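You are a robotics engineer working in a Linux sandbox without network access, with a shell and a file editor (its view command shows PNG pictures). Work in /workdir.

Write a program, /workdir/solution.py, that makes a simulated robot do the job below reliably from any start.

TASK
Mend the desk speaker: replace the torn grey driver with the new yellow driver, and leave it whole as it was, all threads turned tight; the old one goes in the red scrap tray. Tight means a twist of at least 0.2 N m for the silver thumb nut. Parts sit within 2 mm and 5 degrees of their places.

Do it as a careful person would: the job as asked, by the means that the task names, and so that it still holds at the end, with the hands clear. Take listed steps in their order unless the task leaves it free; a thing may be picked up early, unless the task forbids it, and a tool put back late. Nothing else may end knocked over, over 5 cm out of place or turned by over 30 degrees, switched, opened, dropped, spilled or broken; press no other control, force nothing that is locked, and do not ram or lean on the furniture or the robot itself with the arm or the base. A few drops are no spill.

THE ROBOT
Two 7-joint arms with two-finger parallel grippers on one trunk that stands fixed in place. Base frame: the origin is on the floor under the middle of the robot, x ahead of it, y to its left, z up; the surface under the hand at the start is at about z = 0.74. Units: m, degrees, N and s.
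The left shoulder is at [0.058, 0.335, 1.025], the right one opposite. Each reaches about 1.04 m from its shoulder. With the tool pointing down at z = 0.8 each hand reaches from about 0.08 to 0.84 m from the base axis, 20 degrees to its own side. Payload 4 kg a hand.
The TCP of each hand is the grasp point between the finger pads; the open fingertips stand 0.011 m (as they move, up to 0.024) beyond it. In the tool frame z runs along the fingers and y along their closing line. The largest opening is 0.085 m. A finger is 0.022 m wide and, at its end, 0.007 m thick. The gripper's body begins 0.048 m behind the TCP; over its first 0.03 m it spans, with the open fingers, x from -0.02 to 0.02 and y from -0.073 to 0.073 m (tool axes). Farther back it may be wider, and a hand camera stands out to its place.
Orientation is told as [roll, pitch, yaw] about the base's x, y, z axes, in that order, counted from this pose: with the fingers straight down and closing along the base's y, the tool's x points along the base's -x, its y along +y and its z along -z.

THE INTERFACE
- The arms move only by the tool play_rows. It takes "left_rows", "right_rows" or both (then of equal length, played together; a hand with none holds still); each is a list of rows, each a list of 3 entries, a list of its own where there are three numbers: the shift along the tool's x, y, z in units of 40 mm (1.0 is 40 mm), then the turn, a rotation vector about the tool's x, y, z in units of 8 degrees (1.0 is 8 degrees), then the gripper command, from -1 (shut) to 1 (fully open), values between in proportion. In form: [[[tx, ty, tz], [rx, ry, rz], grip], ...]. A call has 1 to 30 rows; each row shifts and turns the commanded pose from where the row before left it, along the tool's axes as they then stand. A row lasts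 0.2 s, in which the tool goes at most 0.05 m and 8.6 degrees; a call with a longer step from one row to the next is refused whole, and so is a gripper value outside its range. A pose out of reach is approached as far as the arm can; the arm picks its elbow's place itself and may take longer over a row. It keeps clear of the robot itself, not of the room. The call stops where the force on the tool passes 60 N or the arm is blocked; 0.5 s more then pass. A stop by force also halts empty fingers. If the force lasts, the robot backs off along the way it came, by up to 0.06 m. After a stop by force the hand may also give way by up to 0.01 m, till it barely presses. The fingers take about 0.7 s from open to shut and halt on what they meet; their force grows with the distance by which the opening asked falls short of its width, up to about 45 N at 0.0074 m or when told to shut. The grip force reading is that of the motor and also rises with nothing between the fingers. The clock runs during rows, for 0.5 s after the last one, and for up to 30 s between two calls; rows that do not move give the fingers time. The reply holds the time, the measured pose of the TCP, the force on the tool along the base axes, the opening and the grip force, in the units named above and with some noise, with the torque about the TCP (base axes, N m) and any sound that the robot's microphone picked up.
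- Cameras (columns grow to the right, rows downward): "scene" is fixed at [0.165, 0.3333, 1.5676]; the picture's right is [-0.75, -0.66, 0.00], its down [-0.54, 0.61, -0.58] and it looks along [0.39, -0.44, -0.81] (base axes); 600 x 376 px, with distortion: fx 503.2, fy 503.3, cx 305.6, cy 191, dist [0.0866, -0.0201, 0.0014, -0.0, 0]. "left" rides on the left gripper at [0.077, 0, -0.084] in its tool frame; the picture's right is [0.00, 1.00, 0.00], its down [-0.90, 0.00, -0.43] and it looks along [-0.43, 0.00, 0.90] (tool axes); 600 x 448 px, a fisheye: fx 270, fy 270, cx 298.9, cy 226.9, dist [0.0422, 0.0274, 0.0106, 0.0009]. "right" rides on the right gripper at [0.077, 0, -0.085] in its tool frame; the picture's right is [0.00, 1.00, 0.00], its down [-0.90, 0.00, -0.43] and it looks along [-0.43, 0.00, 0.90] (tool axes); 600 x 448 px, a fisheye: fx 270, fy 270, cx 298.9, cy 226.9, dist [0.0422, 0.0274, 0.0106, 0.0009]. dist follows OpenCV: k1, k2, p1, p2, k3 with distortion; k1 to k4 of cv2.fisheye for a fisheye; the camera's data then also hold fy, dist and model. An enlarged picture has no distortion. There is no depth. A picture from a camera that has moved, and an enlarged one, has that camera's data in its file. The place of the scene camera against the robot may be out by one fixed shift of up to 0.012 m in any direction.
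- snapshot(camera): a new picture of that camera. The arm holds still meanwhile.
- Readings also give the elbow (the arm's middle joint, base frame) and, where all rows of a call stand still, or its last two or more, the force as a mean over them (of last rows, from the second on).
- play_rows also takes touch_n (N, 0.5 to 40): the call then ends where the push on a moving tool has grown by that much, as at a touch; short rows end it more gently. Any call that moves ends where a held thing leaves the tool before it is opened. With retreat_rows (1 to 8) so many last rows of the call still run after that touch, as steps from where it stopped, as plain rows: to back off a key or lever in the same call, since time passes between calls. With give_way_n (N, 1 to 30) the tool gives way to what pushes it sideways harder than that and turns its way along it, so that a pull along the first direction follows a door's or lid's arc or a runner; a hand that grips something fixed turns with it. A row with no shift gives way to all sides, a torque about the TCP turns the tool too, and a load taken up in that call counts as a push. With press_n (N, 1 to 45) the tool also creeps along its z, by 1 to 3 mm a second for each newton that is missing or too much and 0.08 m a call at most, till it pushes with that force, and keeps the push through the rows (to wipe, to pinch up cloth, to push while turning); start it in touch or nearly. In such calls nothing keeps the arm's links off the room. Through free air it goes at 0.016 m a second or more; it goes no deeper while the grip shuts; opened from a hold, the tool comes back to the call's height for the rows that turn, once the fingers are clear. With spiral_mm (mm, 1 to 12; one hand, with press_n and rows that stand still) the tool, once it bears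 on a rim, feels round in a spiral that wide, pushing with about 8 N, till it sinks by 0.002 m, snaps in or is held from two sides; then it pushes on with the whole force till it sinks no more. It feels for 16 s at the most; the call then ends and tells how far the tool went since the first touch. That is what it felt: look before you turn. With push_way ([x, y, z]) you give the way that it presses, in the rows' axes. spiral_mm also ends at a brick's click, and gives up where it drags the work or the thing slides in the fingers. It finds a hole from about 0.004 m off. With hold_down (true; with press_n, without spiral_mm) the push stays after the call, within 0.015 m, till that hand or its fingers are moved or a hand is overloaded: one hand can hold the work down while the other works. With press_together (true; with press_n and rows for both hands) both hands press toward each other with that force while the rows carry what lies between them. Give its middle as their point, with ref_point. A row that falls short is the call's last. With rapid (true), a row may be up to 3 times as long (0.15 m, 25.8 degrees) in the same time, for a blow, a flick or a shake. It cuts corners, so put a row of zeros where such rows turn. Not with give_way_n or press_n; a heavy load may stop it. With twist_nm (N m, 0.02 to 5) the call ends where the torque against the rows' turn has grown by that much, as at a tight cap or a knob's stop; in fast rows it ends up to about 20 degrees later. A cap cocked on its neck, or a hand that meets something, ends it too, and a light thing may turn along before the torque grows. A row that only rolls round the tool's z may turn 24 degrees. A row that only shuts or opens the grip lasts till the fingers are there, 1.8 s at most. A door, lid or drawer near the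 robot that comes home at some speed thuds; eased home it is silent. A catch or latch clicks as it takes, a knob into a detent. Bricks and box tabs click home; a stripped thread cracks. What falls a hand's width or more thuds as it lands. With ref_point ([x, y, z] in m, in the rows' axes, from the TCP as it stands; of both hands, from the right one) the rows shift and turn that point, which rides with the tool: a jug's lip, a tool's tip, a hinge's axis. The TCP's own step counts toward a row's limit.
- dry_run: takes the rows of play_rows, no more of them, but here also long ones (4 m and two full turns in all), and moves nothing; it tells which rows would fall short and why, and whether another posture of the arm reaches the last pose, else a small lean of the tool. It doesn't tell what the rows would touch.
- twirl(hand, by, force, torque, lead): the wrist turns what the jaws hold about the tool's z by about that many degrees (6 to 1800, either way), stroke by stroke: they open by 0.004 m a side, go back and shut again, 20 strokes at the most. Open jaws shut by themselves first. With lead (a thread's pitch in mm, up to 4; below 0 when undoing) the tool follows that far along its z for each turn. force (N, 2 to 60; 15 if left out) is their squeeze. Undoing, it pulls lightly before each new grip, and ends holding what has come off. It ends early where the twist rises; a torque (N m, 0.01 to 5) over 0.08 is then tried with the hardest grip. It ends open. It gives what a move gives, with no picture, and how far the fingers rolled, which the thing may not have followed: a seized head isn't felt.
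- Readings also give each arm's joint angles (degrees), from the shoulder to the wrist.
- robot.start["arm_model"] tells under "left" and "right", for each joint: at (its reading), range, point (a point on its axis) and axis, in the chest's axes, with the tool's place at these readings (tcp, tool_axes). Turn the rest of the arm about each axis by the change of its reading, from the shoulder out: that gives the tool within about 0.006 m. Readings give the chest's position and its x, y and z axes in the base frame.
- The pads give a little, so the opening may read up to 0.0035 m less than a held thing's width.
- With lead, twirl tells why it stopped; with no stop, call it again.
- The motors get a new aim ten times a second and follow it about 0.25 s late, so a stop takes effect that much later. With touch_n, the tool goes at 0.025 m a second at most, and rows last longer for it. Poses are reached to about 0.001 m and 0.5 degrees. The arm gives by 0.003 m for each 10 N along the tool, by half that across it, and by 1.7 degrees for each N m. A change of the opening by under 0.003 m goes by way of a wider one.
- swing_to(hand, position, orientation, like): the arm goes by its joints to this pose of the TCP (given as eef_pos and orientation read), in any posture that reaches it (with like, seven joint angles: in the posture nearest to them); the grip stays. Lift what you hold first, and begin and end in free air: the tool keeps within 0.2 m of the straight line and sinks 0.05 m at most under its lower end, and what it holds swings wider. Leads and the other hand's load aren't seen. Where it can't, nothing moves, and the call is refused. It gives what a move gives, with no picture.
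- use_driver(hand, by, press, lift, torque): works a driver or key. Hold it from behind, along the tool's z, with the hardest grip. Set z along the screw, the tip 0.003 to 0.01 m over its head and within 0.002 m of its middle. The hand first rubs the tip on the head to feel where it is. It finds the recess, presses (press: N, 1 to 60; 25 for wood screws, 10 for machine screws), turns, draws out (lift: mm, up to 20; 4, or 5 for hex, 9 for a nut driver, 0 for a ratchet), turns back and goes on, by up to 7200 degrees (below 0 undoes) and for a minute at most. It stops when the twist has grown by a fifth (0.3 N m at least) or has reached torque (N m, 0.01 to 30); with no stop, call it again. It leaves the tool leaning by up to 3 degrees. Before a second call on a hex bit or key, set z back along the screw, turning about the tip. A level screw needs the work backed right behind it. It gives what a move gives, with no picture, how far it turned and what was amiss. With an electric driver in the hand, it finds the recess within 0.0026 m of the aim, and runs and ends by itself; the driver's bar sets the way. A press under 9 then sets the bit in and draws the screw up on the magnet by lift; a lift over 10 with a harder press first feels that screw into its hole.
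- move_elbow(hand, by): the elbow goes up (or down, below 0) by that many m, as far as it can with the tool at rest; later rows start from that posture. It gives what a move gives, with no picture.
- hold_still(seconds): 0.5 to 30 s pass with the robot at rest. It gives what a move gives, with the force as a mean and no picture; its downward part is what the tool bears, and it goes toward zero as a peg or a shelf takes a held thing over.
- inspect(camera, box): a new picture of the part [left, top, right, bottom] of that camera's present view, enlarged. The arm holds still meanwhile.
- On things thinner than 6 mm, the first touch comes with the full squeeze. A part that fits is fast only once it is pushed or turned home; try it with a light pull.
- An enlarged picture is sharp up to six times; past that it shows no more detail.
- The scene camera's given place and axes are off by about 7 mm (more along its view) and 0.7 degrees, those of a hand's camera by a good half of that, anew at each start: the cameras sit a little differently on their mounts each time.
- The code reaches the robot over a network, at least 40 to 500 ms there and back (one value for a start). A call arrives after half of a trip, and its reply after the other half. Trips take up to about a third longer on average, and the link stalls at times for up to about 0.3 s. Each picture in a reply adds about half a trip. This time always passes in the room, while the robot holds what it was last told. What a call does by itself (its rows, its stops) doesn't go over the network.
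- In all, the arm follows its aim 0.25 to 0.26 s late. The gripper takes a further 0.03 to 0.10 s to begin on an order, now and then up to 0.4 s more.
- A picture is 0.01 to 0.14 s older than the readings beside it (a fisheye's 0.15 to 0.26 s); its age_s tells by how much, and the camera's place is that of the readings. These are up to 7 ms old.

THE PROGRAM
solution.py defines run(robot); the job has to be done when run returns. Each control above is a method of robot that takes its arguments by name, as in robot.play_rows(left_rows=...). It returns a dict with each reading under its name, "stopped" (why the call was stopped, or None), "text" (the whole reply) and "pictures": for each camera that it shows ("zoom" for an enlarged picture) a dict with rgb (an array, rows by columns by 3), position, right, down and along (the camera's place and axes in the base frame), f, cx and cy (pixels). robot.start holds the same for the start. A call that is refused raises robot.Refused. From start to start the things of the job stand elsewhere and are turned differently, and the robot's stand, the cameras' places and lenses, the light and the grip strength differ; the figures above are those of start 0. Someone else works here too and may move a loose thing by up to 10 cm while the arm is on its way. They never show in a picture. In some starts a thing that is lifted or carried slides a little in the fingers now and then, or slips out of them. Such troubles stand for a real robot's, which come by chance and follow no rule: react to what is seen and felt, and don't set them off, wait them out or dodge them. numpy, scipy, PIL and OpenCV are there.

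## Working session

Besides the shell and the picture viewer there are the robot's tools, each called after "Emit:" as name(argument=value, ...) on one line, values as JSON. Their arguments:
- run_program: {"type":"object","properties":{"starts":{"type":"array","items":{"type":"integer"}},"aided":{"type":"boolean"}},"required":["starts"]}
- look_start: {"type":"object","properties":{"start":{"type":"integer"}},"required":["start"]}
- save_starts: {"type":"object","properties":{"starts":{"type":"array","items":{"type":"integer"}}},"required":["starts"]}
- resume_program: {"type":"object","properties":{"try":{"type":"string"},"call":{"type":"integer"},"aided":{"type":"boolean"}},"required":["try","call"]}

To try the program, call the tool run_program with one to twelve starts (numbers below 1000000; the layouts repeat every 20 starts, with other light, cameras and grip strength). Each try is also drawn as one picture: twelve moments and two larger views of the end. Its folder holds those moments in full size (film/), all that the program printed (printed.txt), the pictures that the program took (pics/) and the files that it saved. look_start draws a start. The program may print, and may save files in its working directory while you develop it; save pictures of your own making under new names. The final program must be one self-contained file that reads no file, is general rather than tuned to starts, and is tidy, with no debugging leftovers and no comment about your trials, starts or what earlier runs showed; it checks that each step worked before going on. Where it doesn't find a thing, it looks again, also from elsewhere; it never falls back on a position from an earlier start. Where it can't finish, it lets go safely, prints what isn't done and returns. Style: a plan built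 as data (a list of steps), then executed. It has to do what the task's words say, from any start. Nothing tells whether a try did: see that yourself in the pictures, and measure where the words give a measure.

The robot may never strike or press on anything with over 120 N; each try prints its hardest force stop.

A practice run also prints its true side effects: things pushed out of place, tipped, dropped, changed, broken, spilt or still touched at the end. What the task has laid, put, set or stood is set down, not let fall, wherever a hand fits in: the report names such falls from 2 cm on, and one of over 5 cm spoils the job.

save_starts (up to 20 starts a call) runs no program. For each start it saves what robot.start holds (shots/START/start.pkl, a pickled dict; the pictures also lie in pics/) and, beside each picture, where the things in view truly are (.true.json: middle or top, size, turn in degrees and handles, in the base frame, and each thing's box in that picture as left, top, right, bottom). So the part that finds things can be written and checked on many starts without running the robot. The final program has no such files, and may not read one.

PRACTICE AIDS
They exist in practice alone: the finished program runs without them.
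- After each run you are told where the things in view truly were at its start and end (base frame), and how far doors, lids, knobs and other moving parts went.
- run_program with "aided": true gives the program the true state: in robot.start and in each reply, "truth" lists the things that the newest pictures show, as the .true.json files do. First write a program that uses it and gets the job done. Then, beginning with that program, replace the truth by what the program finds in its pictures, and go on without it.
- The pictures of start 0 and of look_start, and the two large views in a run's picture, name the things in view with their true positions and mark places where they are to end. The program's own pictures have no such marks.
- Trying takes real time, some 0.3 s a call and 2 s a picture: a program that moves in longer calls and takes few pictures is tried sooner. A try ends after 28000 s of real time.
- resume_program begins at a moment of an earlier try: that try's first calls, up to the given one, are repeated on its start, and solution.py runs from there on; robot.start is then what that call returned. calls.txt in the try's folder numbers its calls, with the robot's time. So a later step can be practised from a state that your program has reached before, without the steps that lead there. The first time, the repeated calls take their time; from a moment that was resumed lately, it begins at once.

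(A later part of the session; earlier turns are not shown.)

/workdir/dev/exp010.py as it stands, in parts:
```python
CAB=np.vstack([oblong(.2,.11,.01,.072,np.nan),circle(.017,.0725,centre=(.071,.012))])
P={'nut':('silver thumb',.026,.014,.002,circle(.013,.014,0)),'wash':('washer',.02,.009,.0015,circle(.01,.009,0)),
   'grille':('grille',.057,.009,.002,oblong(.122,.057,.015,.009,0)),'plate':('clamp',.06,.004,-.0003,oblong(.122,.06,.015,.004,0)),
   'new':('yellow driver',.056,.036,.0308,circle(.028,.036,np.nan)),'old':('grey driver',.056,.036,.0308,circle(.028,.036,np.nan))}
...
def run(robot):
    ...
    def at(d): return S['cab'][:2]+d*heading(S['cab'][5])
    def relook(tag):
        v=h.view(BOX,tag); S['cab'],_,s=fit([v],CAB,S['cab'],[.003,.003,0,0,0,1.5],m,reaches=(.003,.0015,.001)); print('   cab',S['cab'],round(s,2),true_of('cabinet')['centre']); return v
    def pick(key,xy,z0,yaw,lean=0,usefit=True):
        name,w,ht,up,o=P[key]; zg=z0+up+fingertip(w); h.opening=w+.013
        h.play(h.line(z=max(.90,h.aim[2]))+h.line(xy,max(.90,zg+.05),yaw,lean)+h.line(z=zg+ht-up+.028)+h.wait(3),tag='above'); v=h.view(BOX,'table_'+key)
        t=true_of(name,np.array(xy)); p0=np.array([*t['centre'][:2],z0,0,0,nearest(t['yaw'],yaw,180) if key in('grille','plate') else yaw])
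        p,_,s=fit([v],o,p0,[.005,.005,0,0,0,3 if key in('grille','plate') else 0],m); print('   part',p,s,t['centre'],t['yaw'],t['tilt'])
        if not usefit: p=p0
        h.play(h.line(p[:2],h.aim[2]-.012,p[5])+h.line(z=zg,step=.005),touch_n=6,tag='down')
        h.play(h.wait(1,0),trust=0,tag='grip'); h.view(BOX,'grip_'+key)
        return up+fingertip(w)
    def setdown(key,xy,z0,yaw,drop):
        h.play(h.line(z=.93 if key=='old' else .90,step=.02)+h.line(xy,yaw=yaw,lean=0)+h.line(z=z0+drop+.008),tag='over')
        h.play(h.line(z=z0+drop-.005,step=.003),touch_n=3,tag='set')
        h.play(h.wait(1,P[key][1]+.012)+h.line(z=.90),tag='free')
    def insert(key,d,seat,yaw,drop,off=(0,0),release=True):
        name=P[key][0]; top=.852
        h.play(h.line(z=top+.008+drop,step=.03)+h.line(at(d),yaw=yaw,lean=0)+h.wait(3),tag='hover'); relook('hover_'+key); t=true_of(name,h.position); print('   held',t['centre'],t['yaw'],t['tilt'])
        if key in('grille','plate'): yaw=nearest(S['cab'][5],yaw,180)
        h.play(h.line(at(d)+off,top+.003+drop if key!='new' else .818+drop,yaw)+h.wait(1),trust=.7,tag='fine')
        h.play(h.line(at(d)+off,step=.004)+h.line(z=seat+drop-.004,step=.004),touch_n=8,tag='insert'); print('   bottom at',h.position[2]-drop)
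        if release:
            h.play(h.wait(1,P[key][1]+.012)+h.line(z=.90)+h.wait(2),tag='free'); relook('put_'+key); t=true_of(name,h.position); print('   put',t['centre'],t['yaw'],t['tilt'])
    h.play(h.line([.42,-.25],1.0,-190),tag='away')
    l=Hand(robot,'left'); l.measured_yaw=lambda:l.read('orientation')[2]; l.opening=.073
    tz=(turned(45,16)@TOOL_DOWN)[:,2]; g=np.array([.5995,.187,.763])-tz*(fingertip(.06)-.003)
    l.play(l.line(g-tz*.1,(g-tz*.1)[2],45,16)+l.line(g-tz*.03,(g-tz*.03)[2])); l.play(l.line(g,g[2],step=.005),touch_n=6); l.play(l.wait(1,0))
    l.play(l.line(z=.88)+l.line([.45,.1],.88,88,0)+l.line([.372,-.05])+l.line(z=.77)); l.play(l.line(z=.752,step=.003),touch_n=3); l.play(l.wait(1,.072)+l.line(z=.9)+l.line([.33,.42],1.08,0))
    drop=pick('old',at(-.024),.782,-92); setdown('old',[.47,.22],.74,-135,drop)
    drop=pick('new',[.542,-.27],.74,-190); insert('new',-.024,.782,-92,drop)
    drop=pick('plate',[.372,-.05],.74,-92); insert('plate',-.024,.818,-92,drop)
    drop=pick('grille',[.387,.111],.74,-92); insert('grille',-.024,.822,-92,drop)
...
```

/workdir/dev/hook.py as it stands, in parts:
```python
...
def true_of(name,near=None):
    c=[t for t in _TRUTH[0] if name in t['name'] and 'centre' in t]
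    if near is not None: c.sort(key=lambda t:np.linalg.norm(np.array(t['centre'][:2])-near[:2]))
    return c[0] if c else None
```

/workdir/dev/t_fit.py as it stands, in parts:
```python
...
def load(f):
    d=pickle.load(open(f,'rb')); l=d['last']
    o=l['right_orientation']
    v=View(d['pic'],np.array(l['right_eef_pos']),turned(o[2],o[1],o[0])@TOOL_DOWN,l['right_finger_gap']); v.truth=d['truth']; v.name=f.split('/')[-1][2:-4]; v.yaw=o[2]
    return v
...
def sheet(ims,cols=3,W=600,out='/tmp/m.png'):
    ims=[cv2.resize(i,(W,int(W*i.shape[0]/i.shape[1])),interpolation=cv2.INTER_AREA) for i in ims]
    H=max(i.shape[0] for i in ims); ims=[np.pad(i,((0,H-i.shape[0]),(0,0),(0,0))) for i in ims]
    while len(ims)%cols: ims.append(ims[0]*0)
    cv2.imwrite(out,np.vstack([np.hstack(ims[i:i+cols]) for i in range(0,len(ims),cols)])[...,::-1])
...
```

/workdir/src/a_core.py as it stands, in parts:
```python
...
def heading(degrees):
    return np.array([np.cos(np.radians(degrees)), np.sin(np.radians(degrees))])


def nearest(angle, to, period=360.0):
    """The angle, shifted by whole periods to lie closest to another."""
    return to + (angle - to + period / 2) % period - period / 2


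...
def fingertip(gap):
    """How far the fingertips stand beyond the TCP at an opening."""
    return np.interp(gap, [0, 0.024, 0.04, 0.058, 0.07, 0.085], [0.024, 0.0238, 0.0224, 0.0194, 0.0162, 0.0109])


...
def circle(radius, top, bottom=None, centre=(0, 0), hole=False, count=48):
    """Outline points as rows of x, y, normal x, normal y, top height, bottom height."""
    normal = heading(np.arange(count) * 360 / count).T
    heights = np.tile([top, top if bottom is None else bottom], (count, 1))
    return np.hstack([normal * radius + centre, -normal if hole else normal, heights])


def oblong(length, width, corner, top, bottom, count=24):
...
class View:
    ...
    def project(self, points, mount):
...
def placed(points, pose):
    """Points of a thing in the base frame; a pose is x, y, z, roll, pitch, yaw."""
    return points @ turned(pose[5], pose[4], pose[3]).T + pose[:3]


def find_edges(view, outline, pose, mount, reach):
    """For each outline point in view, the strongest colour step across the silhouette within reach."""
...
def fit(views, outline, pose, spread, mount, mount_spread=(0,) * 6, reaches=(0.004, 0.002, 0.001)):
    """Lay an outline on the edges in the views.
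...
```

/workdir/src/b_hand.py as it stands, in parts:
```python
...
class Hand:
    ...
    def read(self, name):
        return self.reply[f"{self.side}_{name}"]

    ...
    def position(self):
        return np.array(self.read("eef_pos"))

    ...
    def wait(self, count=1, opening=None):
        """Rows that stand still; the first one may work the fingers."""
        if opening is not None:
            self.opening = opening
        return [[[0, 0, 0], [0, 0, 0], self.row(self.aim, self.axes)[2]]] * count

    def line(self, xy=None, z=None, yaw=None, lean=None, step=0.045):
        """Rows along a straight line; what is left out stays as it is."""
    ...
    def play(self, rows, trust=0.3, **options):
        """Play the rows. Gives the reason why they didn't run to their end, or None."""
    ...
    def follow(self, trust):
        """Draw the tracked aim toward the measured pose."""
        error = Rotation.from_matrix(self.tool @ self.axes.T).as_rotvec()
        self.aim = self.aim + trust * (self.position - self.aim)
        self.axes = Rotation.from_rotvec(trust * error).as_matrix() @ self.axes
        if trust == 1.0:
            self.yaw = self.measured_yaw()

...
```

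```bash
cd /workdir; cut -c1-250 runs/011_start0/printed.txt
```

```text
  1 run           1.9 [0.3311 0.4201 1.0783] y0 e [ 1.1  0.1 -1.7] [-0.2 -0.3 -0.1] F [0.2, 0.2, -0.1] T 0.01 g 0.0851 0.1 j7 157.2 el 0.5473  
  3 above        10.6 [ 0.5128 -0.0786  0.8893] y-220 e [ 0.2 -0.3 -0.7] [ 0.1 -0.1  0.2] F [-0.4, -0.9, 0.7] T 0.02 g 0.0379 0.0 j7 -67.2 el -0.2093  
   cab [  0.514   -0.0544   0.74     0.       0.     -93.2757] 1.0 [('rille', 0.826, -93.0, 0), ('asher', 0.835, -93.0, 0), ('asher', 0.835, -93.0, 0), ('b nut', 0.847, -93.0, 0), ('b nut', 0.847, -93.0, 0)]
  5 grip         13.2 [ 0.5119 -0.0777  0.8649] y-220 e [-0.8 -0.3 -1.1] [0.  0.  0.2] F [0.5, 0.3, 1.2] T 0.05 g 0.0256 45.0 j7 -67.1 el -0.1998  
   cab [  0.5141  -0.0546   0.74     0.       0.     -93.2832] 1.0 [('rille', 0.826, -93.0, 0), ('asher', 0.835, -93.0, 0), ('asher', 0.835, -93.0, 0), ('b nut', 0.847, -93.0, 0), ('b nut', 0.847, -93.0, 0)]
  7 step         14.7 [ 0.512  -0.0777  0.8649] y-218 e [-0.7 -0.3 -1.1] [ 0.   0.  -0.7] F [-0.3, 0.6, 0.9] T -0.22 g 0.0256 44.0 j7 -66.6 el -0.1998  
  8 step         16.0 [ 0.512  -0.0777  0.8649] y-217 e [-0.7 -0.3 -1.1] [ 0.1  0.1 -0.6] F [0.0, 0.5, 0.0] T -0.31 g 0.0256 45.1 j7 -65.3 el -0.2039  
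  9 step         17.3 [ 0.512  -0.0777  0.8649] y-216 e [-0.7 -0.3 -1.1] [ 0.1  0.1 -0.6] F [-0.6, -0.2, -0.2] T -0.23 g 0.0256 44.8 j7 -64.0 el -0.2037  
 10 step         18.6 [ 0.512  -0.0776  0.8649] y-214 e [-0.7 -0.2 -1.1] [ 0.1 -0.1 -0.3] F [0.3, -0.2, 0.4] T -0.29 g 0.0256 44.8 j7 -62.5 el -0.2031  

left_wrist_torque: [-0.03, 0.0, -0.02]
left_finger_gap: 0.0851
left_grasp_force: 0.0
left_joint angles: [-90.7, 32.0, -110.2, 102.2, 29.8, 89.9, 157.2]
left_elbow: [0.0408, 0.5468, 1.3886]
right_eef_pos: [0.512, -0.0776, 0.8649]
right_orientation: [-0.1, 0.0, 145.7]
right_ft_force: [0.3, -0.2, 0.4]
right_mean force: [-0.23, 0.37, 0.31]
right_wrist_torque: [-0.01, 0.0, -0.29]
right_finger_gap: 0.0256
right_grasp_force: 44.8
right_joint angles: [29.8, 38.2, 1.3, 86.9, -1.0, 54.9, -62.5]
right_elbow: [0.2912, -0.2031, 1.3555]
right joints allow a turn about the tool's z of: [160.0, -280.0]
chest position: [0.0002, -0.0002, 1.0249]
chest axes: [[1.0, 0.0, 0.0], [0.0, 1.0, 0.0], [0.0, 0.0, 1.0]]
 11 step         20.0 [ 0.5121 -0.0776  0.8649] y-209 e [-0.6 -0.2 -1.1] [ 0.1 -0.  -0.5] F [0.1, 0.4, -0.6] T -0.25 g 0.0256 44.8 j7 -58.5 el -0.2094  
 12 step         21.5 [ 0.5121 -0.0775  0.8649] y-204 e [-0.6 -0.1 -1.1] [ 0.1 -0.  -0.3] F [0.0, 0.2, 0.5] T -0.15 g 0.0256 45.1 j7 -54.1 el -0.2118  
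 13 step         23.7 [ 0.5121 -0.0774  0.8649] y-199 e [-0.6  0.  -1.1] [ 0.1 -0.  -0.2] F [-0.7, -0.2, 0.8] T -0.12 g 0.0256 44.7 j7 -49.8 el -0.2181  
   cab [  0.5139  -0.0545   0.74     0.       0.     -93.316 ] 0.94 [('rille', 0.826, -93.0, 0), ('asher', 0.835, -93.0, 0), ('asher', 0.835, -90.0, 0), ('b nut', 0.847, -93.0, 0), ('b nut', 0.847, -73.0, 0)]
 15 loosen       25.6 [ 0.5118 -0.0773  0.8651] y-129 e [-0.9  0.1 -0.9] [-0.2  0.   0.3] F [-2.0, 1.7, -1.5] T -0.04 g 0.0256 44.7 j7 -11.3 el -0.3376  
   cab [  0.5136  -0.0557   0.74     0.       0.     -93.1353] 0.98 [('rille', 0.827, -93.0, 0), ('asher', 0.835, -93.0, 0), ('asher', 0.836, -88.0, 0), ('b nut', 0.847, -93.0, 0), ('b nut', 0.847, -2.0, 0)]
 17 twist        30.6 [ 0.5124 -0.0781  0.8648] y-197 e [-0.3 -0.7 -1.2] [ 0.1  0.2 71.5] F [-1.3, -2.1, -0.8] T -0.11 g 0.0256 44.7 j7 -69.8 el -0.3008 STOP in row 19 (right hand): the torque grew by the amount asked; the commanded pose is now the m
   cab [  0.514   -0.0555   0.74     0.       0.     -93.2855] 0.96 [('rille', 0.826, -93.0, 0), ('asher', 0.835, -93.0, 0), ('asher', 0.835, -92.0, 0), ('b nut', 0.847, -93.0, 0), ('b nut', 0.847, -71.0, 0)]
 19 step         32.4 [ 0.5123 -0.0781  0.8647] y-200 e [-0.1  0.  -0.1] [0.  0.  0.1] F [0.8, -3.3, 0.6] T 0.07 g 0.0256 44.8 j7 -72.2 el -0.2976  
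 20 step         34.6 [ 0.5123 -0.0782  0.8647] y-203 e [-0.1 -0.1 -0.1] [ 0.1 -0.   0.1] F [-0.3, -0.1, 1.5] T 0.08 g 0.0256 45.3 j7 -74.7 el -0.2996  
 21 step         36.1 [ 0.5123 -0.0782  0.8644] y-206 e [-0.1 -0.1 -0.4] [ 0.1 -0.   0.3] F [-0.1, -0.4, 3.6] T 0.08 g 0.0256 44.7 j7 -76.9 el -0.2953  
 22 step         37.6 [ 0.5121 -0.0782  0.8643] y-209 e [-0.3 -0.1 -0.5] [0.  0.  0.3] F [-0.4, -0.4, 1.9] T 0.18 g 0.0253 45.1 j7 -79.4 el -0.291  
 23 step         39.0 [ 0.5124 -0.0783  0.8644] y-212 e [ 0.  -0.2 -0.4] [-0.1  0.2  0.3] F [-1.3, -1.1, 1.3] T 0.13 g 0.0253 45.1 j7 -81.8 el -0.2888  
 24 step         40.5 [ 0.5123 -0.0784  0.8644] y-215 e [-0.1 -0.3 -0.4] [0.  0.3 0.2] F [-0.4, -1.0, -0.2] T 0.17 g 0.0253 45.0 j7 -84.2 el -0.2886  
 25 step         42.0 [ 0.5122 -0.0783  0.8644] y-218 e [-0.2 -0.2 -0.4] [-0.1  0.   0.5] F [-0.6, -0.7, -0.4] T 0.22 g 0.0253 44.8 j7 -86.7 el -0.288  
 26 step         43.5 [ 0.5122 -0.0784  0.8643] y-221 e [-0.2 -0.3 -0.5] [-0.1  0.1  0.5] F [-1.5, -1.6, 0.9] T 0.31 g 0.0249 45.4 j7 -89.2 el -0.2802  
   cab [  0.5137  -0.0555   0.74     0.       0.     -93.2989] 1.0 [('rille', 0.826, -93.0, 0), ('asher', 0.835, -93.0, 0), ('asher', 0.835, -96.0, 0), ('b nut', 0.847, -93.0, 0), ('b nut', 0.847, -86.0, 0)]
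 28 open         45.0 [ 0.5128 -0.0778  0.8641] y-221 e [ 0.4  0.3 -0.7] [-0.1  0.2 -0.1] F [-0.4, 0.2, -0.6] T 0.0 g 0.0377 0.0 j7 -89.6 el -0.281  
   cab [  0.5142  -0.0555   0.74     0.       0.     -93.3188] 1.0 [('rille', 0.826, -93.0, 0), ('asher', 0.835, -93.0, 0), ('asher', 0.835, -96.0, 0), ('b nut', 0.847, -93.0, 0), ('b nut', 0.847, -86.0, 0)]
 30 shut         46.6 [ 0.5124 -0.0783  0.8642] y-221 e [-0.1 -0.3 -0.4] [-0.2  0.2 -0.1] F [-1.5, -2.7, 1.7] T 0.01 g 0.0252 44.9 j7 -89.6 el -0.2825  
 31 undo         47.6 [ 0.5124 -0.0784  0.8642] y-221 e [-0.1 -0.3 -0.3] [ -0.1  -0.1 -19.2] F [-0.4, -1.1, 0.2] T 0.23 g 0.0247 45.5 j7 -88.9 el -0.2825 STOP in row 2 (right hand): the torque grew by the amount asked; the commanded pose is now the m
   cab [  0.5142  -0.0555   0.74     0.       0.     -93.3536] 1.0 [('rille', 0.826, -93.0, 0), ('asher', 0.835, -93.0, 0), ('asher', 0.835, -96.0, 0), ('b nut', 0.847, -93.0, 0), ('b nut', 0.847, -86.0, 0)]
 33 loosen       49.3 [ 0.5122 -0.0778  0.8643] y-161 e [-0.2  0.6  0.1] [-0.2 -0.2 -0.1] F [-2.0, 2.3, 1.1] T -0.03 g 0.0252 44.4 j7 -52.3 el -0.3695  
   cab [  0.5137  -0.0556   0.74     0.       0.     -93.2952] 1.0 [('rille', 0.826, -93.0, 0), ('asher', 0.835, -93.0, 0), ('asher', 0.836, -94.0, 0), ('b nut', 0.847, -93.0, 0), ('b nut', 0.847, -26.0, 0)]
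 35 light        52.1 [ 0.5117 -0.0774  0.8644] y-301 e [-0.7  1.   0.2] [ 0.2 -0.  -0.5] F [-2.1, -0.8, 0.3] T 0.02 g 0.0252 7.0 j7 -132.2 el -0.1346  
   cab [  0.5134  -0.0562   0.74     0.       0.     -93.1198] 1.0 [('rille', 0.826, -93.0, 0), ('asher', 0.835, -93.0, 0), ('asher', 0.835, -96.0, 0), ('b nut', 0.847, -93.0, 0), ('b nut', 0.847, -73.0, 0)]
 37 shut         53.8 [ 0.5118 -0.0774  0.8645] y-301 e [-0.6  1.   0.3] [ 0.2  0.  -0.5] F [-2.6, 0.9, 0.7] T 0.05 g 0.0252 41.6 j7 -132.2 el -0.1335  
 38 twist        58.2 [ 0.5121 -0.0776  0.8644] y-316 e [-0.1  0.5  0.1] [ 0.3 -0.1 24.7] F [-1.5, 0.2, 0.1] T -0.05 g 0.0252 41.8 j7 -144.8 el -0.1258 STOP in row 9 (right hand): the torque grew by the amount asked; the commanded pose is now the mea
   cab [  0.5137  -0.056    0.74     0.       0.     -93.202 ] 0.98 [('rille', 0.826, -94.0, 0), ('asher', 0.835, -93.0, 0), ('asher', 0.835, -99.0, 0), ('b nut', 0.847, -93.0, 0), ('b nut', 0.847, -88.0, 0)]
 40 open         60.4 [ 0.5121 -0.0766  0.9011] y-316 e [0.  1.  1.1] [ 0.1  0.3 -0. ] F [0.2, 0.5, 0.0] T 0.01 g 0.0381 0.1 j7 -146.4 el -0.1315  
   cab [  0.5136  -0.0561   0.74     0.       0.     -93.1951] 1.0 [('rille', 0.826, -94.0, 0), ('asher', 0.835, -93.0, 0), ('asher', 0.835, -99.0, 0), ('b nut', 0.847, -93.0, 0), ('b nut', 0.847, -88.0, 0)]
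```

```bash
cd /workdir && python - <<'EOF'
import pickle,glob
for f in sorted(glob.glob('runs/010_start0/z_0[5-9]*.pkl'))[2:]+sorted(glob.glob('runs/010_start0/z_1*.pkl'))+['runs/007_start0/z_%s.pkl'%t for t in('cal0','hand_nutA','hand_nutB')]:
    d=pickle.load(open(f,'rb')); print(f.split('/')[-1])
    if 'table' in f or 'grip' in f: continue
    for t in d['truth']:
        if any(k in t['name'] for k in('silver','washer','clamp','yellow driver')) and t['centre'][2]>.78: print('    ',t['name'],t['centre'],t['yaw'],t['tilt'],t['foot_top_z'])
EOF
```

```text
z_055_hover_wash.pkl
     new yellow driver [0.516, -0.033, 0.8] -9.0 0 [0.782, 0.818]
     black clamp plate [0.518, -0.032, 0.82] -92.0 0 [0.818, 0.822]
     silver grille [0.516, -0.032, 0.826] -92.0 0 [0.822, 0.831]
     red rubber washer [0.517, -0.082, 0.865] -81.0 0 [0.86, 0.869]
z_059_put_wash.pkl
     new yellow driver [0.517, -0.033, 0.8] -9.0 0 [0.782, 0.818]
     black clamp plate [0.518, -0.032, 0.82] -92.0 0 [0.818, 0.822]
     silver grille [0.516, -0.032, 0.826] -92.0 0 [0.822, 0.831]
     red rubber washer [0.516, -0.08, 0.835] -75.0 0 [0.831, 0.84]
z_061_table_wash.pkl
z_064_grip_wash.pkl
z_066_hover_wash.pkl
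     new yellow driver [0.517, -0.033, 0.8] -9.0 0 [0.782, 0.818]
     black clamp plate [0.518, -0.032, 0.82] -92.0 0 [0.818, 0.822]
     silver grille [0.516, -0.032, 0.826] -92.0 0 [0.822, 0.831]
     red rubber washer [0.517, 0.015, 0.866] -83.0 1 [0.861, 0.871]
     red rubber washer [0.516, -0.08, 0.835] -75.0 0 [0.831, 0.84]
z_070_put_wash.pkl
     new yellow driver [0.517, -0.033, 0.8] -9.0 0 [0.782, 0.818]
     black clamp plate [0.518, -0.032, 0.82] -92.0 0 [0.818, 0.822]
     silver grille [0.516, -0.032, 0.826] -92.0 0 [0.822, 0.831]
     red rubber washer [0.522, 0.014, 0.851] -89.0 52 [0.838, 0.864]
     red rubber washer [0.516, -0.08, 0.835] -75.0 0 [0.831, 0.84]
z_072_table_nut.pkl
z_075_grip_nut.pkl
z_077_hover_nut.pkl
     new yellow driver [0.517, -0.033, 0.8] -9.0 0 [0.782, 0.818]
     black clamp plate [0.518, -0.032, 0.82] -92.0 0 [0.818, 0.822]
     silver grille [0.516, -0.032, 0.826] -92.0 0 [0.822, 0.831]
     red rubber washer [0.522, 0.014, 0.851] -89.0 52 [0.838, 0.864]
     red rubber washer [0.516, -0.08, 0.835] -75.0 0 [0.831, 0.84]
     silver thumb nut [0.518, -0.08, 0.867] -101.0 1 [0.86, 0.874]
z_081_started.pkl
     new yellow driver [0.517, -0.034, 0.8] -9.0 0 [0.782, 0.818]
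     black clamp plate [0.518, -0.033, 0.82] -92.0 0 [0.818, 0.822]
     silver grille [0.517, -0.033, 0.826] -92.0 0 [0.822, 0.831]
     red rubber washer [0.522, 0.013, 0.851] -88.0 52 [0.838, 0.864]
     red rubber washer [0.516, -0.08, 0.836] -74.0 0 [0.831, 0.84]
     silver thumb nut [0.516, -0.08, 0.854] 13.0 7 [0.845, 0.863]
z_105_seated.pkl
     new yellow driver [0.518, -0.033, 0.8] -8.0 0 [0.782, 0.818]
     black clamp plate [0.519, -0.032, 0.823] -92.0 7 [0.814, 0.833]
     silver grille [0.518, -0.033, 0.83] -92.0 7 [0.818, 0.842]
     red rubber washer [0.523, 0.013, 0.851] -90.0 52 [0.838, 0.864]
     red rubber washer [0.517, -0.08, 0.833] -77.0 6 [0.827, 0.839]
     silver thumb nut [0.517, -0.08, 0.846] -74.0 0 [0.839, 0.853]
z_115_tight.pkl
     new yellow driver [0.518, -0.033, 0.8] -9.0 0 [0.782, 0.818]
     black clamp plate [0.519, -0.032, 0.824] -92.0 7 [0.814, 0.833]
     silver grille [0.518, -0.033, 0.83] -92.0 7 [0.818, 0.842]
     red rubber washer [0.523, 0.013, 0.851] -90.0 51 [0.838, 0.864]
     red rubber washer [0.517, -0.08, 0.833] -78.0 7 [0.827, 0.839]
     silver thumb nut [0.517, -0.08, 0.846] -105.0 0 [0.839, 0.853]
z_117_end.pkl
     new yellow driver [0.518, -0.033, 0.8] -9.0 0 [0.782, 0.818]
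     black clamp plate [0.519, -0.032, 0.824] -92.0 7 [0.814, 0.833]
     silver grille [0.518, -0.033, 0.83] -92.0 7 [0.818, 0.842]
     red rubber washer [0.523, 0.013, 0.851] -90.0 51 [0.838, 0.864]
     red rubber washer [0.517, -0.08, 0.833] -78.0 7 [0.827, 0.839]
     silver thumb nut [0.517, -0.08, 0.846] -105.0 0 [0.839, 0.853]
z_cal0.pkl
     black clamp plate [0.514, -0.03, 0.82] -93.0 0 [0.818, 0.822]
     silver grille [0.514, -0.03, 0.826] -93.0 0 [0.822, 0.831]
     red rubber washer [0.516, 0.017, 0.835] -93.0 0 [0.831, 0.84]
     red rubber washer [0.511, -0.077, 0.835] -93.0 0 [0.831, 0.84]
     silver thumb nut [0.516, 0.017, 0.847] -93.0 0 [0.84, 0.854]
     silver thumb nut [0.511, -0.077, 0.847] -93.0 0 [0.84, 0.854]
z_hand_nutA.pkl
     black clamp plate [0.515, -0.032, 0.82] -92.0 0 [0.818, 0.822]
     silver grille [0.515, -0.032, 0.827] -92.0 0 [0.822, 0.831]
     red rubber washer [0.516, 0.015, 0.835] -92.0 0 [0.831, 0.84]
     red rubber washer [0.514, -0.079, 0.836] -83.0 0 [0.831, 0.84]
     silver thumb nut [0.516, 0.015, 0.847] -92.0 0 [0.84, 0.854]
     silver thumb nut [0.514, -0.077, 0.88] 164.0 1 [0.873, 0.887]
z_hand_nutB.pkl
     black clamp plate [0.515, -0.033, 0.82] -92.0 0 [0.818, 0.822]
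     silver grille [0.515, -0.033, 0.826] -92.0 0 [0.822, 0.831]
     red rubber washer [0.517, 0.014, 0.836] -86.0 0 [0.831, 0.84]
     red rubber washer [0.514, -0.079, 0.835] -83.0 0 [0.831, 0.84]
     silver thumb nut [0.517, 0.013, 0.883] 170.0 1 [0.875, 0.89]
```

```bash
cd /workdir && cat > dev/t_dims.py <<'EOF'
import sys,glob; sys.path.insert(0,'/workdir/dev')
from t_fit import *
m=np.array([0.0012,0.0015,-0.0093,0.2412,-0.4395,0.2428])
V=[load(f) for f in sorted(glob.glob('runs/009_start0/z_*cal.pkl'))]+[load('runs/010_start0/z_017_table_new.pkl')]
def best(V,make,vals,p0,sp,reaches=(.003,.0015,.001,.0007)):
    for r in vals:
        o=make(r); p,_,s=fit(V,o,p0,sp,m,reaches=reaches)
        e=[]
        for v in V:
            f=find_edges(v,o,p,m,.0007)
            if f: e+=list(((v.project(placed(f[0],p),m)-f[1])*f[2]).sum(1)[f[3]]/f[4]*1e3)
        print(r,p,round(s,2),'median %.2f abs %.2f'%(np.median(e),np.median(np.abs(e))))
print('yellow'); best(V,lambda r:circle(r,.036),[.018,.0185,.019,.0195,.02],[.5425,-.271,.74,0,0,0],[.003,.003,.004,0,0,0])
print('grille'); 
W=[load('runs/010_start0/z_039_table_grille.pkl')]
best(W,lambda r:oblong(r[0],r[1],.015,.009,0),[(.122,.057),(.122,.058),(.123,.058)],[.388,.1095,.74,0,0,-93],[.003,.003,0,0,0,2])
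best(W,lambda r:circle(r,.009,np.nan,hole=True),[.0235,.024,.0245],[.388,.1095,.74,0,0,-93],[.003,.003,0,0,0,0])
best(W,lambda r:np.vstack([circle(r,.009,np.nan,(s*.047,0),True) for s in(1,-1)]),[.0035,.00375,.004],[.388,.1095,.74,0,0,-93],[.003,.003,0,0,0,1],(.0015,.001,.0007))
print('plate'); W=[load('runs/010_start0/z_028_table_plate.pkl')]
best(W,lambda r:oblong(r[0],r[1],.015,.004,0),[(.122,.06),(.123,.061),(.124,.061)],[.373,-.0507,.74,0,0,-92],[.003,.003,0,0,0,2])
best(W,lambda r:circle(r,.004,0,hole=True),[.0235,.024,.0245],[.373,-.0507,.74,0,0,-92],[.003,.003,0,0,0,0])
best(W,lambda r:np.vstack([circle(r,.004,0,(s*.047,0),True) for s in(1,-1)]),[.0035,.00375,.004],[.373,-.0507,.74,0,0,-92],[.003,.003,0,0,0,1],(.0015,.001,.0007))
print('cab');best(V[:-1],lambda r:oblong(r[0],r[1],.01,.072,np.nan),[(.2,.11)],[.5168,-.0573,.74,0,0,-92.26],[.003,.003,0,0,0,2])
best(V[:-1],lambda r:circle(r,.0725,centre=(.071,.012)),[.017],[.5168,-.0573,.74,0,0,-92.26],[.003,.003,.003,0,0,0])
print('hole'); best([load('runs/010_start0/z_022_hover_new.pkl'),],lambda r:circle(r,.072,np.nan,centre=(-.024,0),hole=True),[.021,.022,.023],[.5168,-.0573,.74,0,0,-92.26],[.003,.003,0,0,0,0])
print('old rim'); best(V[:-1],lambda r:circle(r,.078,.072,centre=(-.024,0)),[.028],[.5168,-.0573,.74,0,0,-92.26],[.003,.003,.002,0,0,0])
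print('old cone'); best(V[:-1],lambda r:circle(r,.078,centre=(-.024,0)),[.019],[.5168,-.0573,.74,0,0,-92.26],[.003,.003,.002,0,0,0])
ims=[]
for f,b in (('runs/010_start0/z_022_hover_new.pkl',(240,110,360,230)),('runs/010_start0/z_026_put_new.pkl',(240,340,360,460)),('runs/010_start0/z_055_hover_wash.pkl',(0,300,120,420)),('runs/010_start0/z_050_table_wash.pkl',(235,250,355,370)),('runs/010_start0/z_072_table_nut.pkl',(235,250,355,370)),('runs/010_start0/z_077_hover_nut.pkl',(215,300,375,460))):
    ims.append(cv2.resize(load(f).data['rgb'][b[1]:b[3],b[0]:b[2]],(480,480),interpolation=cv2.INTER_CUBIC))
sheet(ims,3,480)
EOF
python dev/t_dims.py
```

```text
yellow
0.018 [ 0.5424 -0.2696  0.7396  0.      0.      0.    ] 0.48 median 0.12 abs 0.23
0.0185 [ 0.5429 -0.2701  0.7398  0.      0.      0.    ] 0.61 median 0.20 abs 0.27
0.019 [ 0.543  -0.2706  0.7396  0.      0.      0.    ] 0.92 median 0.08 abs 0.16
0.0195 [ 0.543  -0.2712  0.7393  0.      0.      0.    ] 0.76 median -0.17 abs 0.19
0.02 [ 0.5434 -0.2716  0.7394  0.      0.      0.    ] 0.53 median -0.17 abs 0.22
grille
(0.122, 0.057) [  0.3882   0.1085   0.74     0.       0.     -93.1451] 0.69 median 0.22 abs 0.22
(0.122, 0.058) [  0.3885   0.1085   0.74     0.       0.     -92.8682] 1.0 median 0.01 abs 0.05
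(0.123, 0.058) [  0.3884   0.1081   0.74     0.       0.     -92.8781] 1.0 median -0.07 abs 0.07
0.0235 [  0.3888   0.1101   0.74     0.       0.     -93.    ] 0.68 median -0.00 abs 0.13
0.024 [  0.3886   0.1095   0.74     0.       0.     -93.    ] 0.79 median -0.05 abs 0.10
0.0245 [  0.3885   0.1089   0.74     0.       0.     -93.    ] 0.74 median 0.01 abs 0.04
0.0035 [  0.3882   0.1095   0.74     0.       0.     -93.2919] 0.62 median -0.02 abs 0.04
0.00375 [  0.3881   0.1092   0.74     0.       0.     -93.3652] 0.58 median 0.07 abs 0.14
0.004 [  0.388    0.1088   0.74     0.       0.     -93.4327] 0.58 median 0.12 abs 0.20
plate
(0.122, 0.06) [  0.3734  -0.0507   0.74     0.       0.     -92.3563] 0.5 median 0.09 abs 0.09
(0.123, 0.061) [  0.3731  -0.0512   0.74     0.       0.     -92.006 ] 0.99 median 0.03 abs 0.12
(0.124, 0.061) [  0.3731  -0.0516   0.74     0.       0.     -92.0111] 0.98 median -0.09 abs 0.11
0.0235 [  0.3725  -0.0522   0.74     0.       0.     -92.    ] 0.54 median -0.12 abs 0.22
0.024 [  0.3731  -0.0519   0.74     0.       0.     -92.    ] 0.81 median -0.15 abs 0.20
0.0245 [  0.3735  -0.0519   0.74     0.       0.     -92.    ] 0.71 median 0.15 abs 0.18
0.0035 [  0.3732  -0.0523   0.74     0.       0.     -91.9797] 0.64 median -0.13 abs 0.15
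0.00375 [  0.3732  -0.0521   0.74     0.       0.     -91.984 ] 0.68 median 0.04 abs 0.13
0.004 [  0.3734  -0.0517   0.74     0.       0.     -91.768 ] 0.54 median 0.01 abs 0.18
cab
(0.2, 0.11) [  0.5168  -0.0572   0.74     0.       0.     -92.2567] 0.95 median 0.06 abs 0.14
0.017 [  0.5168  -0.0573   0.7398   0.       0.     -92.26  ] 0.97 median -0.07 abs 0.13
hole
0.021 [  0.5168  -0.0573   0.74     0.       0.     -92.26  ] 0.0 median nan abs nan
0.022 [  0.5171  -0.0541   0.74     0.       0.     -92.26  ] 0.68 median -0.08 abs 0.21
0.023 [  0.517   -0.0551   0.74     0.       0.     -92.26  ] 0.79 median -0.06 abs 0.15
old rim
0.028 [  0.5171  -0.0576   0.7403   0.       0.     -92.26  ] 0.96 median -0.05 abs 0.12
old cone
0.019 [  0.5171  -0.0576   0.7385   0.       0.     -92.26  ] 0.89 median -0.17 abs 0.21
numpy/_core/fromnumeric.py:3860: RuntimeWarning: Mean of empty slice.
  return _methods._mean(a, axis=axis, dtype=dtype,
numpy/_core/_methods.py:144: RuntimeWarning: invalid value encountered in scalar divide
  ret = ret.dtype.type(ret / rcount)
```

View /tmp/m.png

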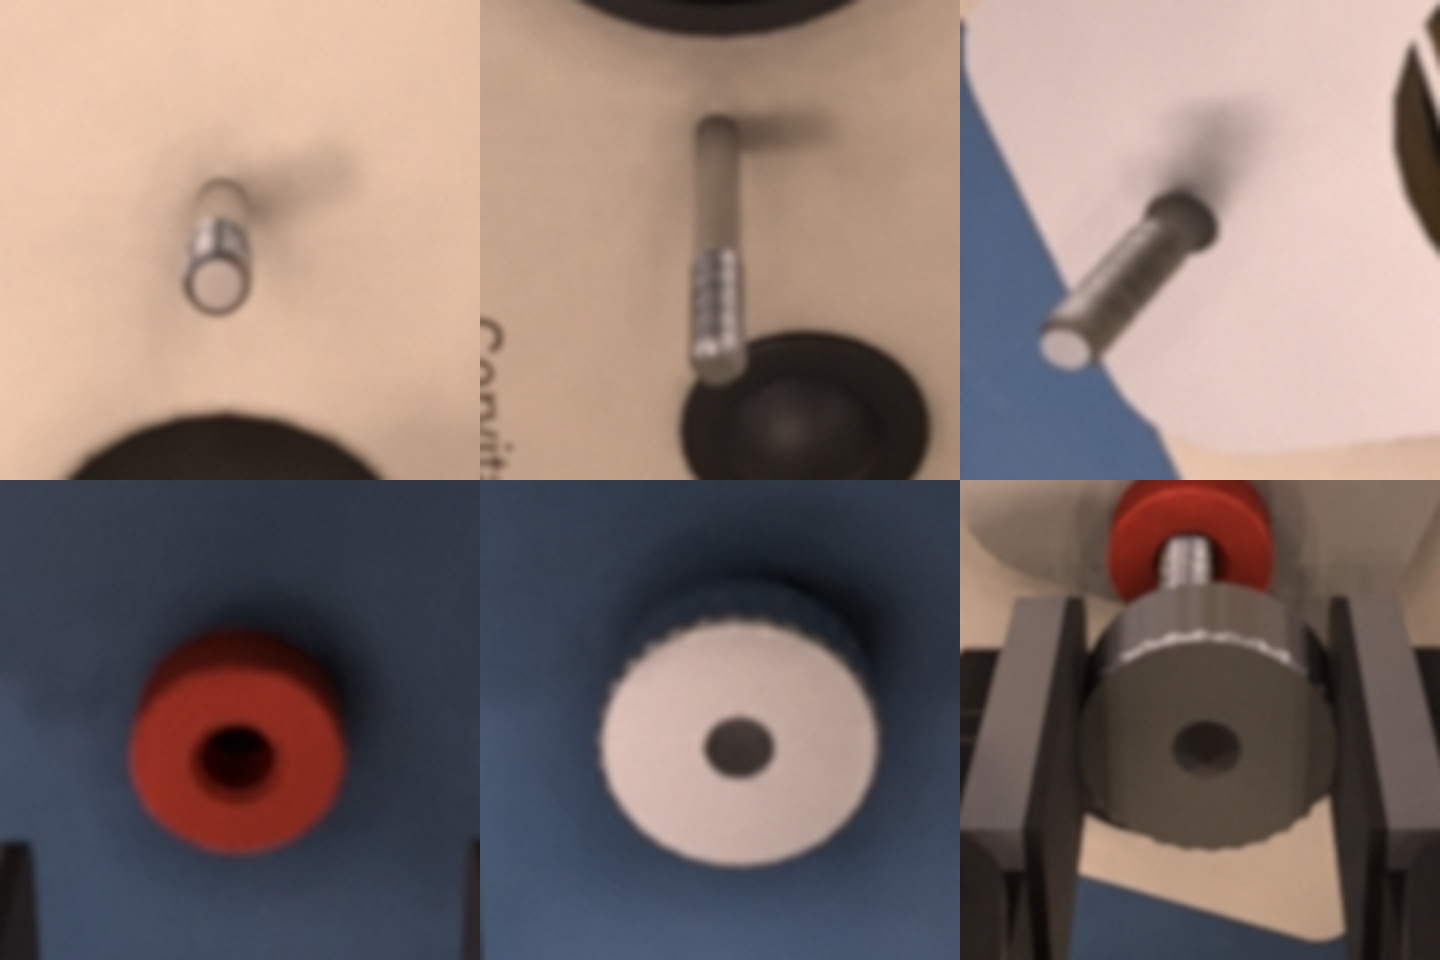

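```bash
cd /workdir && python - <<'EOF'
s=open('dev/exp010.py').read()
s=s.replace("circle(.013,.014,0)","np.vstack([circle(.013,.014),circle(.0033,.014,count=16)])").replace("circle(.01,.009,0)","circle(.01,.009)")
s=s.replace("oblong(.122,.057,.015,.009,0)","np.vstack([oblong(.122,.058,.015,.009,.009),circle(.0037,.009,None,(.047,0),count=16),circle(.0037,.009,None,(-.047,0),count=16)])")
s=s.replace("        return up+fingertip(w)\n","        S['off']=((p[:3]-h.position)@h.tool)[0]; print('   off',S['off'])\n        return up+fingertip(w)\n")
s=s[:s.index("    h.play(h.line([.42,-.25]")]+'''    def said(): 
        t=h.reply['text']; print('      >',t[t.find('hardest at'):][15:].replace('\\n',' | '))
    def trial(key,d,yaw,drop,off,method,depth):
        print('==',key,off,method); top=.852
        h.play(h.line(z=top+.010+drop,step=.03)+h.line(at(d),yaw=yaw,lean=0)+h.wait(3),tag='hover'); relook('hover_'+key); t=true_of(P[key][0],h.position); print('   held',np.round(((np.array(t['centre'])-h.position)@h.tool)*1e3,1),t['tilt'])
        if key=='grille': yaw=nearest(S['cab'][5],yaw,180)
        xy=at(d)+np.array(off)*1e-3+S['off']*heading(yaw)
        h.play(h.line(xy,yaw=yaw)+h.line(z=top+.003+drop,step=.003)+h.wait(1),trust=.8,tag='fine')
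        def down(f,**o):
            stop=h.play(h.line(h.aim if o.pop('here',0) else xy,depth+drop,step=.003),touch_n=f,tag='insert',**o); print('   bottom %.4f'%(h.position[2]-drop),np.round((h.position[:2]-at(d)-S['off']*heading(yaw))*1e3,1)); return stop
        if method=='again':
            if down(5):
                for k in range(2):
                    if not down(6,here=1): break
        if method=='spiral':
            if down(4):
                h.play(h.wait(1),trust=1.0,press_n=6,spiral_mm=4,tag='spiral'); said(); print('   bottom %.4f'%(h.position[2]-drop),np.round((h.position[:2]-at(d)-S['off']*heading(yaw))*1e3,1))
        if method=='give':
            down(8,give_way_n=1); said(); h.follow(1.0)
    h.play(h.line(z=1.0))
    drop=pick('wash',[.439,-.24],.74,-190)
    for off,method in (((0,0),'again'),((1,0),'again'),((0,1),'give'),((0,1.8),'spiral'),((-2.5,0),'spiral')): trial('wash',-.071,-190,drop,off,method,.838)
    setdown('wash',[.439,-.24],.74,-190,drop)
    drop=pick('nut',[.389,-.22],.74,-200)
    for off,method in (((0,0),'again'),((0.7,0),'give'),((0,1.2),'spiral'),((-2,0),'spiral')): trial('nut',.023,-200,drop,off,method,.844)
    setdown('nut',[.389,-.22],.74,-200,drop)
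    drop=pick('grille',[.387,.111],.74,-92)
    for off,method in (((0,0),'again'),((1,0),'again'),((0,1.8),'spiral'),((-2,0),'spiral')): trial('grille',-.024,-92,drop,off,method,.835)
    h.play(h.line(z=.90)+h.wait(3)); relook('end'); t=true_of('grille',h.position); print('   held',np.round(((np.array(t['centre'])-h.position)@h.tool)*1e3,1),t['tilt'])
'''
open('/tmp/run.py','w').write(s)
EOF
cat src/a_core.py src/b_hand.py dev/hook.py /tmp/run.py > solution.py; python -c "import solution"
```

```text
(no output)
```

Emit:
resume_program(try="runs/007_start0", call=133, aided=true)

```text
start 0: the program ran to its end; ended at 493 s after 90 calls; force stops 0; side effects: sp grille is still touched; picture: runs/012_start0/film.png
truly, at the start (base frame, m): wooden speaker cabinet middle [0.513, -0.054, 0.796], turned -93.0 degrees; new yellow driver middle [0.542, -0.27, 0.758], turned -107.0 degrees; black clamp plate middle [0.514, -0.03, 0.82], turned -93.0 degrees; silver grille middle [0.514, -0.03, 0.826], turned -93.0 degrees; red rubber washer middle [0.516, 0.017, 0.835], turned -93.0 degrees; red rubber washer middle [0.511, -0.077, 0.835], turned -93.0 degrees; silver thumb nut middle [0.516, 0.017, 0.847], turned -93.0 degrees; silver thumb nut middle [0.511, -0.077, 0.847], turned -93.0 degrees; torn grey driver middle [0.514, -0.03, 0.8], turned -93.0 degrees; scrap top [0.61, 0.205, 0.744], turned -90.0 degrees; red scrap tray middle [0.61, 0.205, 0.755], turned -90.0 degrees; desk speaker leaflet middle [0.716, -0.103, 0.873], turned -89.0 degrees; red silicone pad middle [0.425, 0.405, 0.744], turned 0.0 degrees; press plate middle [0.595, 0.415, 0.757], turned -90.0 degrees; yellow buffer middle [0.442, 0.55, 0.746], turned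 -90.0 degrees; black thumb nut middle [0.382, 0.539, 0.747], turned -90.0 degrees
truly, at the end (base frame, m): wooden speaker cabinet middle [0.501, -0.059, 0.796], turned -93.0 degrees; new yellow driver middle [0.542, -0.27, 0.758], turned -107.0 degrees; black clamp plate middle [0.599, 0.188, 0.763], turned -135.0 degrees; silver grille middle [0.502, -0.035, 0.884], turned -93.0 degrees; red rubber washer middle [0.439, -0.29, 0.744], turned -86.0 degrees; red rubber washer middle [0.439, -0.24, 0.744], turned -80.0 degrees; silver thumb nut middle [0.39, -0.27, 0.747], turned 132.0 degrees; silver thumb nut middle [0.387, -0.22, 0.747], turned 131.0 degrees; torn grey driver middle [0.503, -0.035, 0.8], turned -93.0 degrees; scrap top [0.61, 0.205, 0.744], turned -90.0 degrees; desk speaker leaflet middle [0.716, -0.103, 0.873], turned -89.0 degrees; red scrap tray middle [0.61, 0.205, 0.755], turned -90.0 degrees; red silicone pad middle [0.425, 0.405, 0.744], turned 0.0 degrees; black thumb nut middle [0.382, 0.539, 0.747], turned -90.0 degrees; yellow buffer middle [0.442, 0.55, 0.746], turned -90.0 degrees; black thumb nut middle [0.382, 0.601, 0.747], turned -90.0 degrees
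e [ 0.4 -0.1 -0.6] [0.1 0.1 0.1] F [-0.1, 0.0, -0.5] T 0.01 g 0.0568 44.5 j7 32.3 el -0.276  
   cab [  0.5074  -0.0601   0.74     0.       0.     -93.2503] 0.1 [0.501, -0.059, 0.796]
   held [ 0.9 -0.4 17. ] 0
 81 fine        464.2 [ 0.5091 -0.0341  0.8763] y-93 e [ 0.3 -0.  -0.3] [ 0.1  0.1 -0. ] F [1.5, -0.6, -1.1] T 0.02 g 0.0568 44.4 j7 30.7 el -0.275  
 82 insert      465.5 [ 0.508  -0.0343  0.8731] y-93 e [-0.8 -0.2 16.5] [ 0.   0.2 -0. ] F [-1.1, 0.4, 0.5] T -0.06 g 0.0568 45.1 j7 30.5 el -0.2758 STOP in row 3 (right hand): the force on the tool changed by as much as was asked; the commanded pose now l 
   bottom 0.8515 [-0.8  1.6]
 83 spiral      479.0 [ 0.5021 -0.0364  0.8395] y-93 e [ -5.9  -2.1 -33.6] [ 0.1 -0.3 -0. ] F [0.2, -1.1, -0.7] T 0.05 g 0.0568 44.3 j7 28.9 el -0.2704 STOP in row 1 (right hand): it sank and bears again, or is held from two sides; the commanded pose is now t 
      >  | stopped in row 1 (right hand): it sank and bears again, or is held from two sides; the commanded pose is now the measured one
   bottom 0.8179 [-6.7 -0.5]
== grille (-2, 0) spiral
 84 hover       480.9 [ 0.5085 -0.0363  0.8833] y-92 e [-0.3 -0.2 -0.3] [ 0.3 -0.1 -0.2] F [0.4, 0.4, -0.5] T -0.01 g 0.0568 44.2 j7 32.5 el -0.2753  
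   cab [  0.5054  -0.0604   0.74     0.       0.     -93.7213] 0.18 [0.501, -0.059, 0.796]
   held [ 1.2  0.4 17.3] 0
 86 fine        482.8 [ 0.5051 -0.0361  0.8767] y-94 e [0.2 0.1 0.1] [ 0.2 -0.1  0.1] F [0.1, -0.1, -1.0] T 0.0 g 0.0568 44.6 j7 30.7 el -0.2751  
 87 insert      484.1 [ 0.5055 -0.0356  0.8734] y-94 e [ 0.6  0.6 16.8] [-0.4 -0.1  0.1] F [0.7, -0.5, 0.5] T -0.01 g 0.0568 44.1 j7 30.4 el -0.2691 STOP in row 4 (right hand): the force on the tool changed by as much as was asked; the commanded pose now l 
   bottom 0.8518 [-1.4  0.6]
 88 spiral      491.1 [ 0.5025 -0.0362  0.8396] y-93 e [ -3.   -0.6 -33.8] [-0.3  0.   0.5] F [-0.5, 0.5, 0.7] T -0.02 g 0.0568 45.2 j7 29.2 el -0.2638 STOP in row 1 (right hand): it sank and bears again, or is held from two sides; the commanded pose is now t 
      >  | stopped in row 1 (right hand): it sank and bears again, or is held from two sides; the commanded pose is now the measured one
   bottom 0.8180 [-4.4 -0. ]
 89 run         492.7 [ 0.5024 -0.0364  0.9008] y-93 e [-0.1 -0.2  0.8] [-0.  -0.1  0. ] F [-0.2, 0.6, -0.2] T -0.02 g 0.0568 44.2 j7 32.1 el -0.2778  
   cab [  0.5065  -0.0593   0.74     0.       0.     -94.5196] 0.17 [0.501, -0.059, 0.796]
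   held [ 1.4 -0.5 16.8] 0
```

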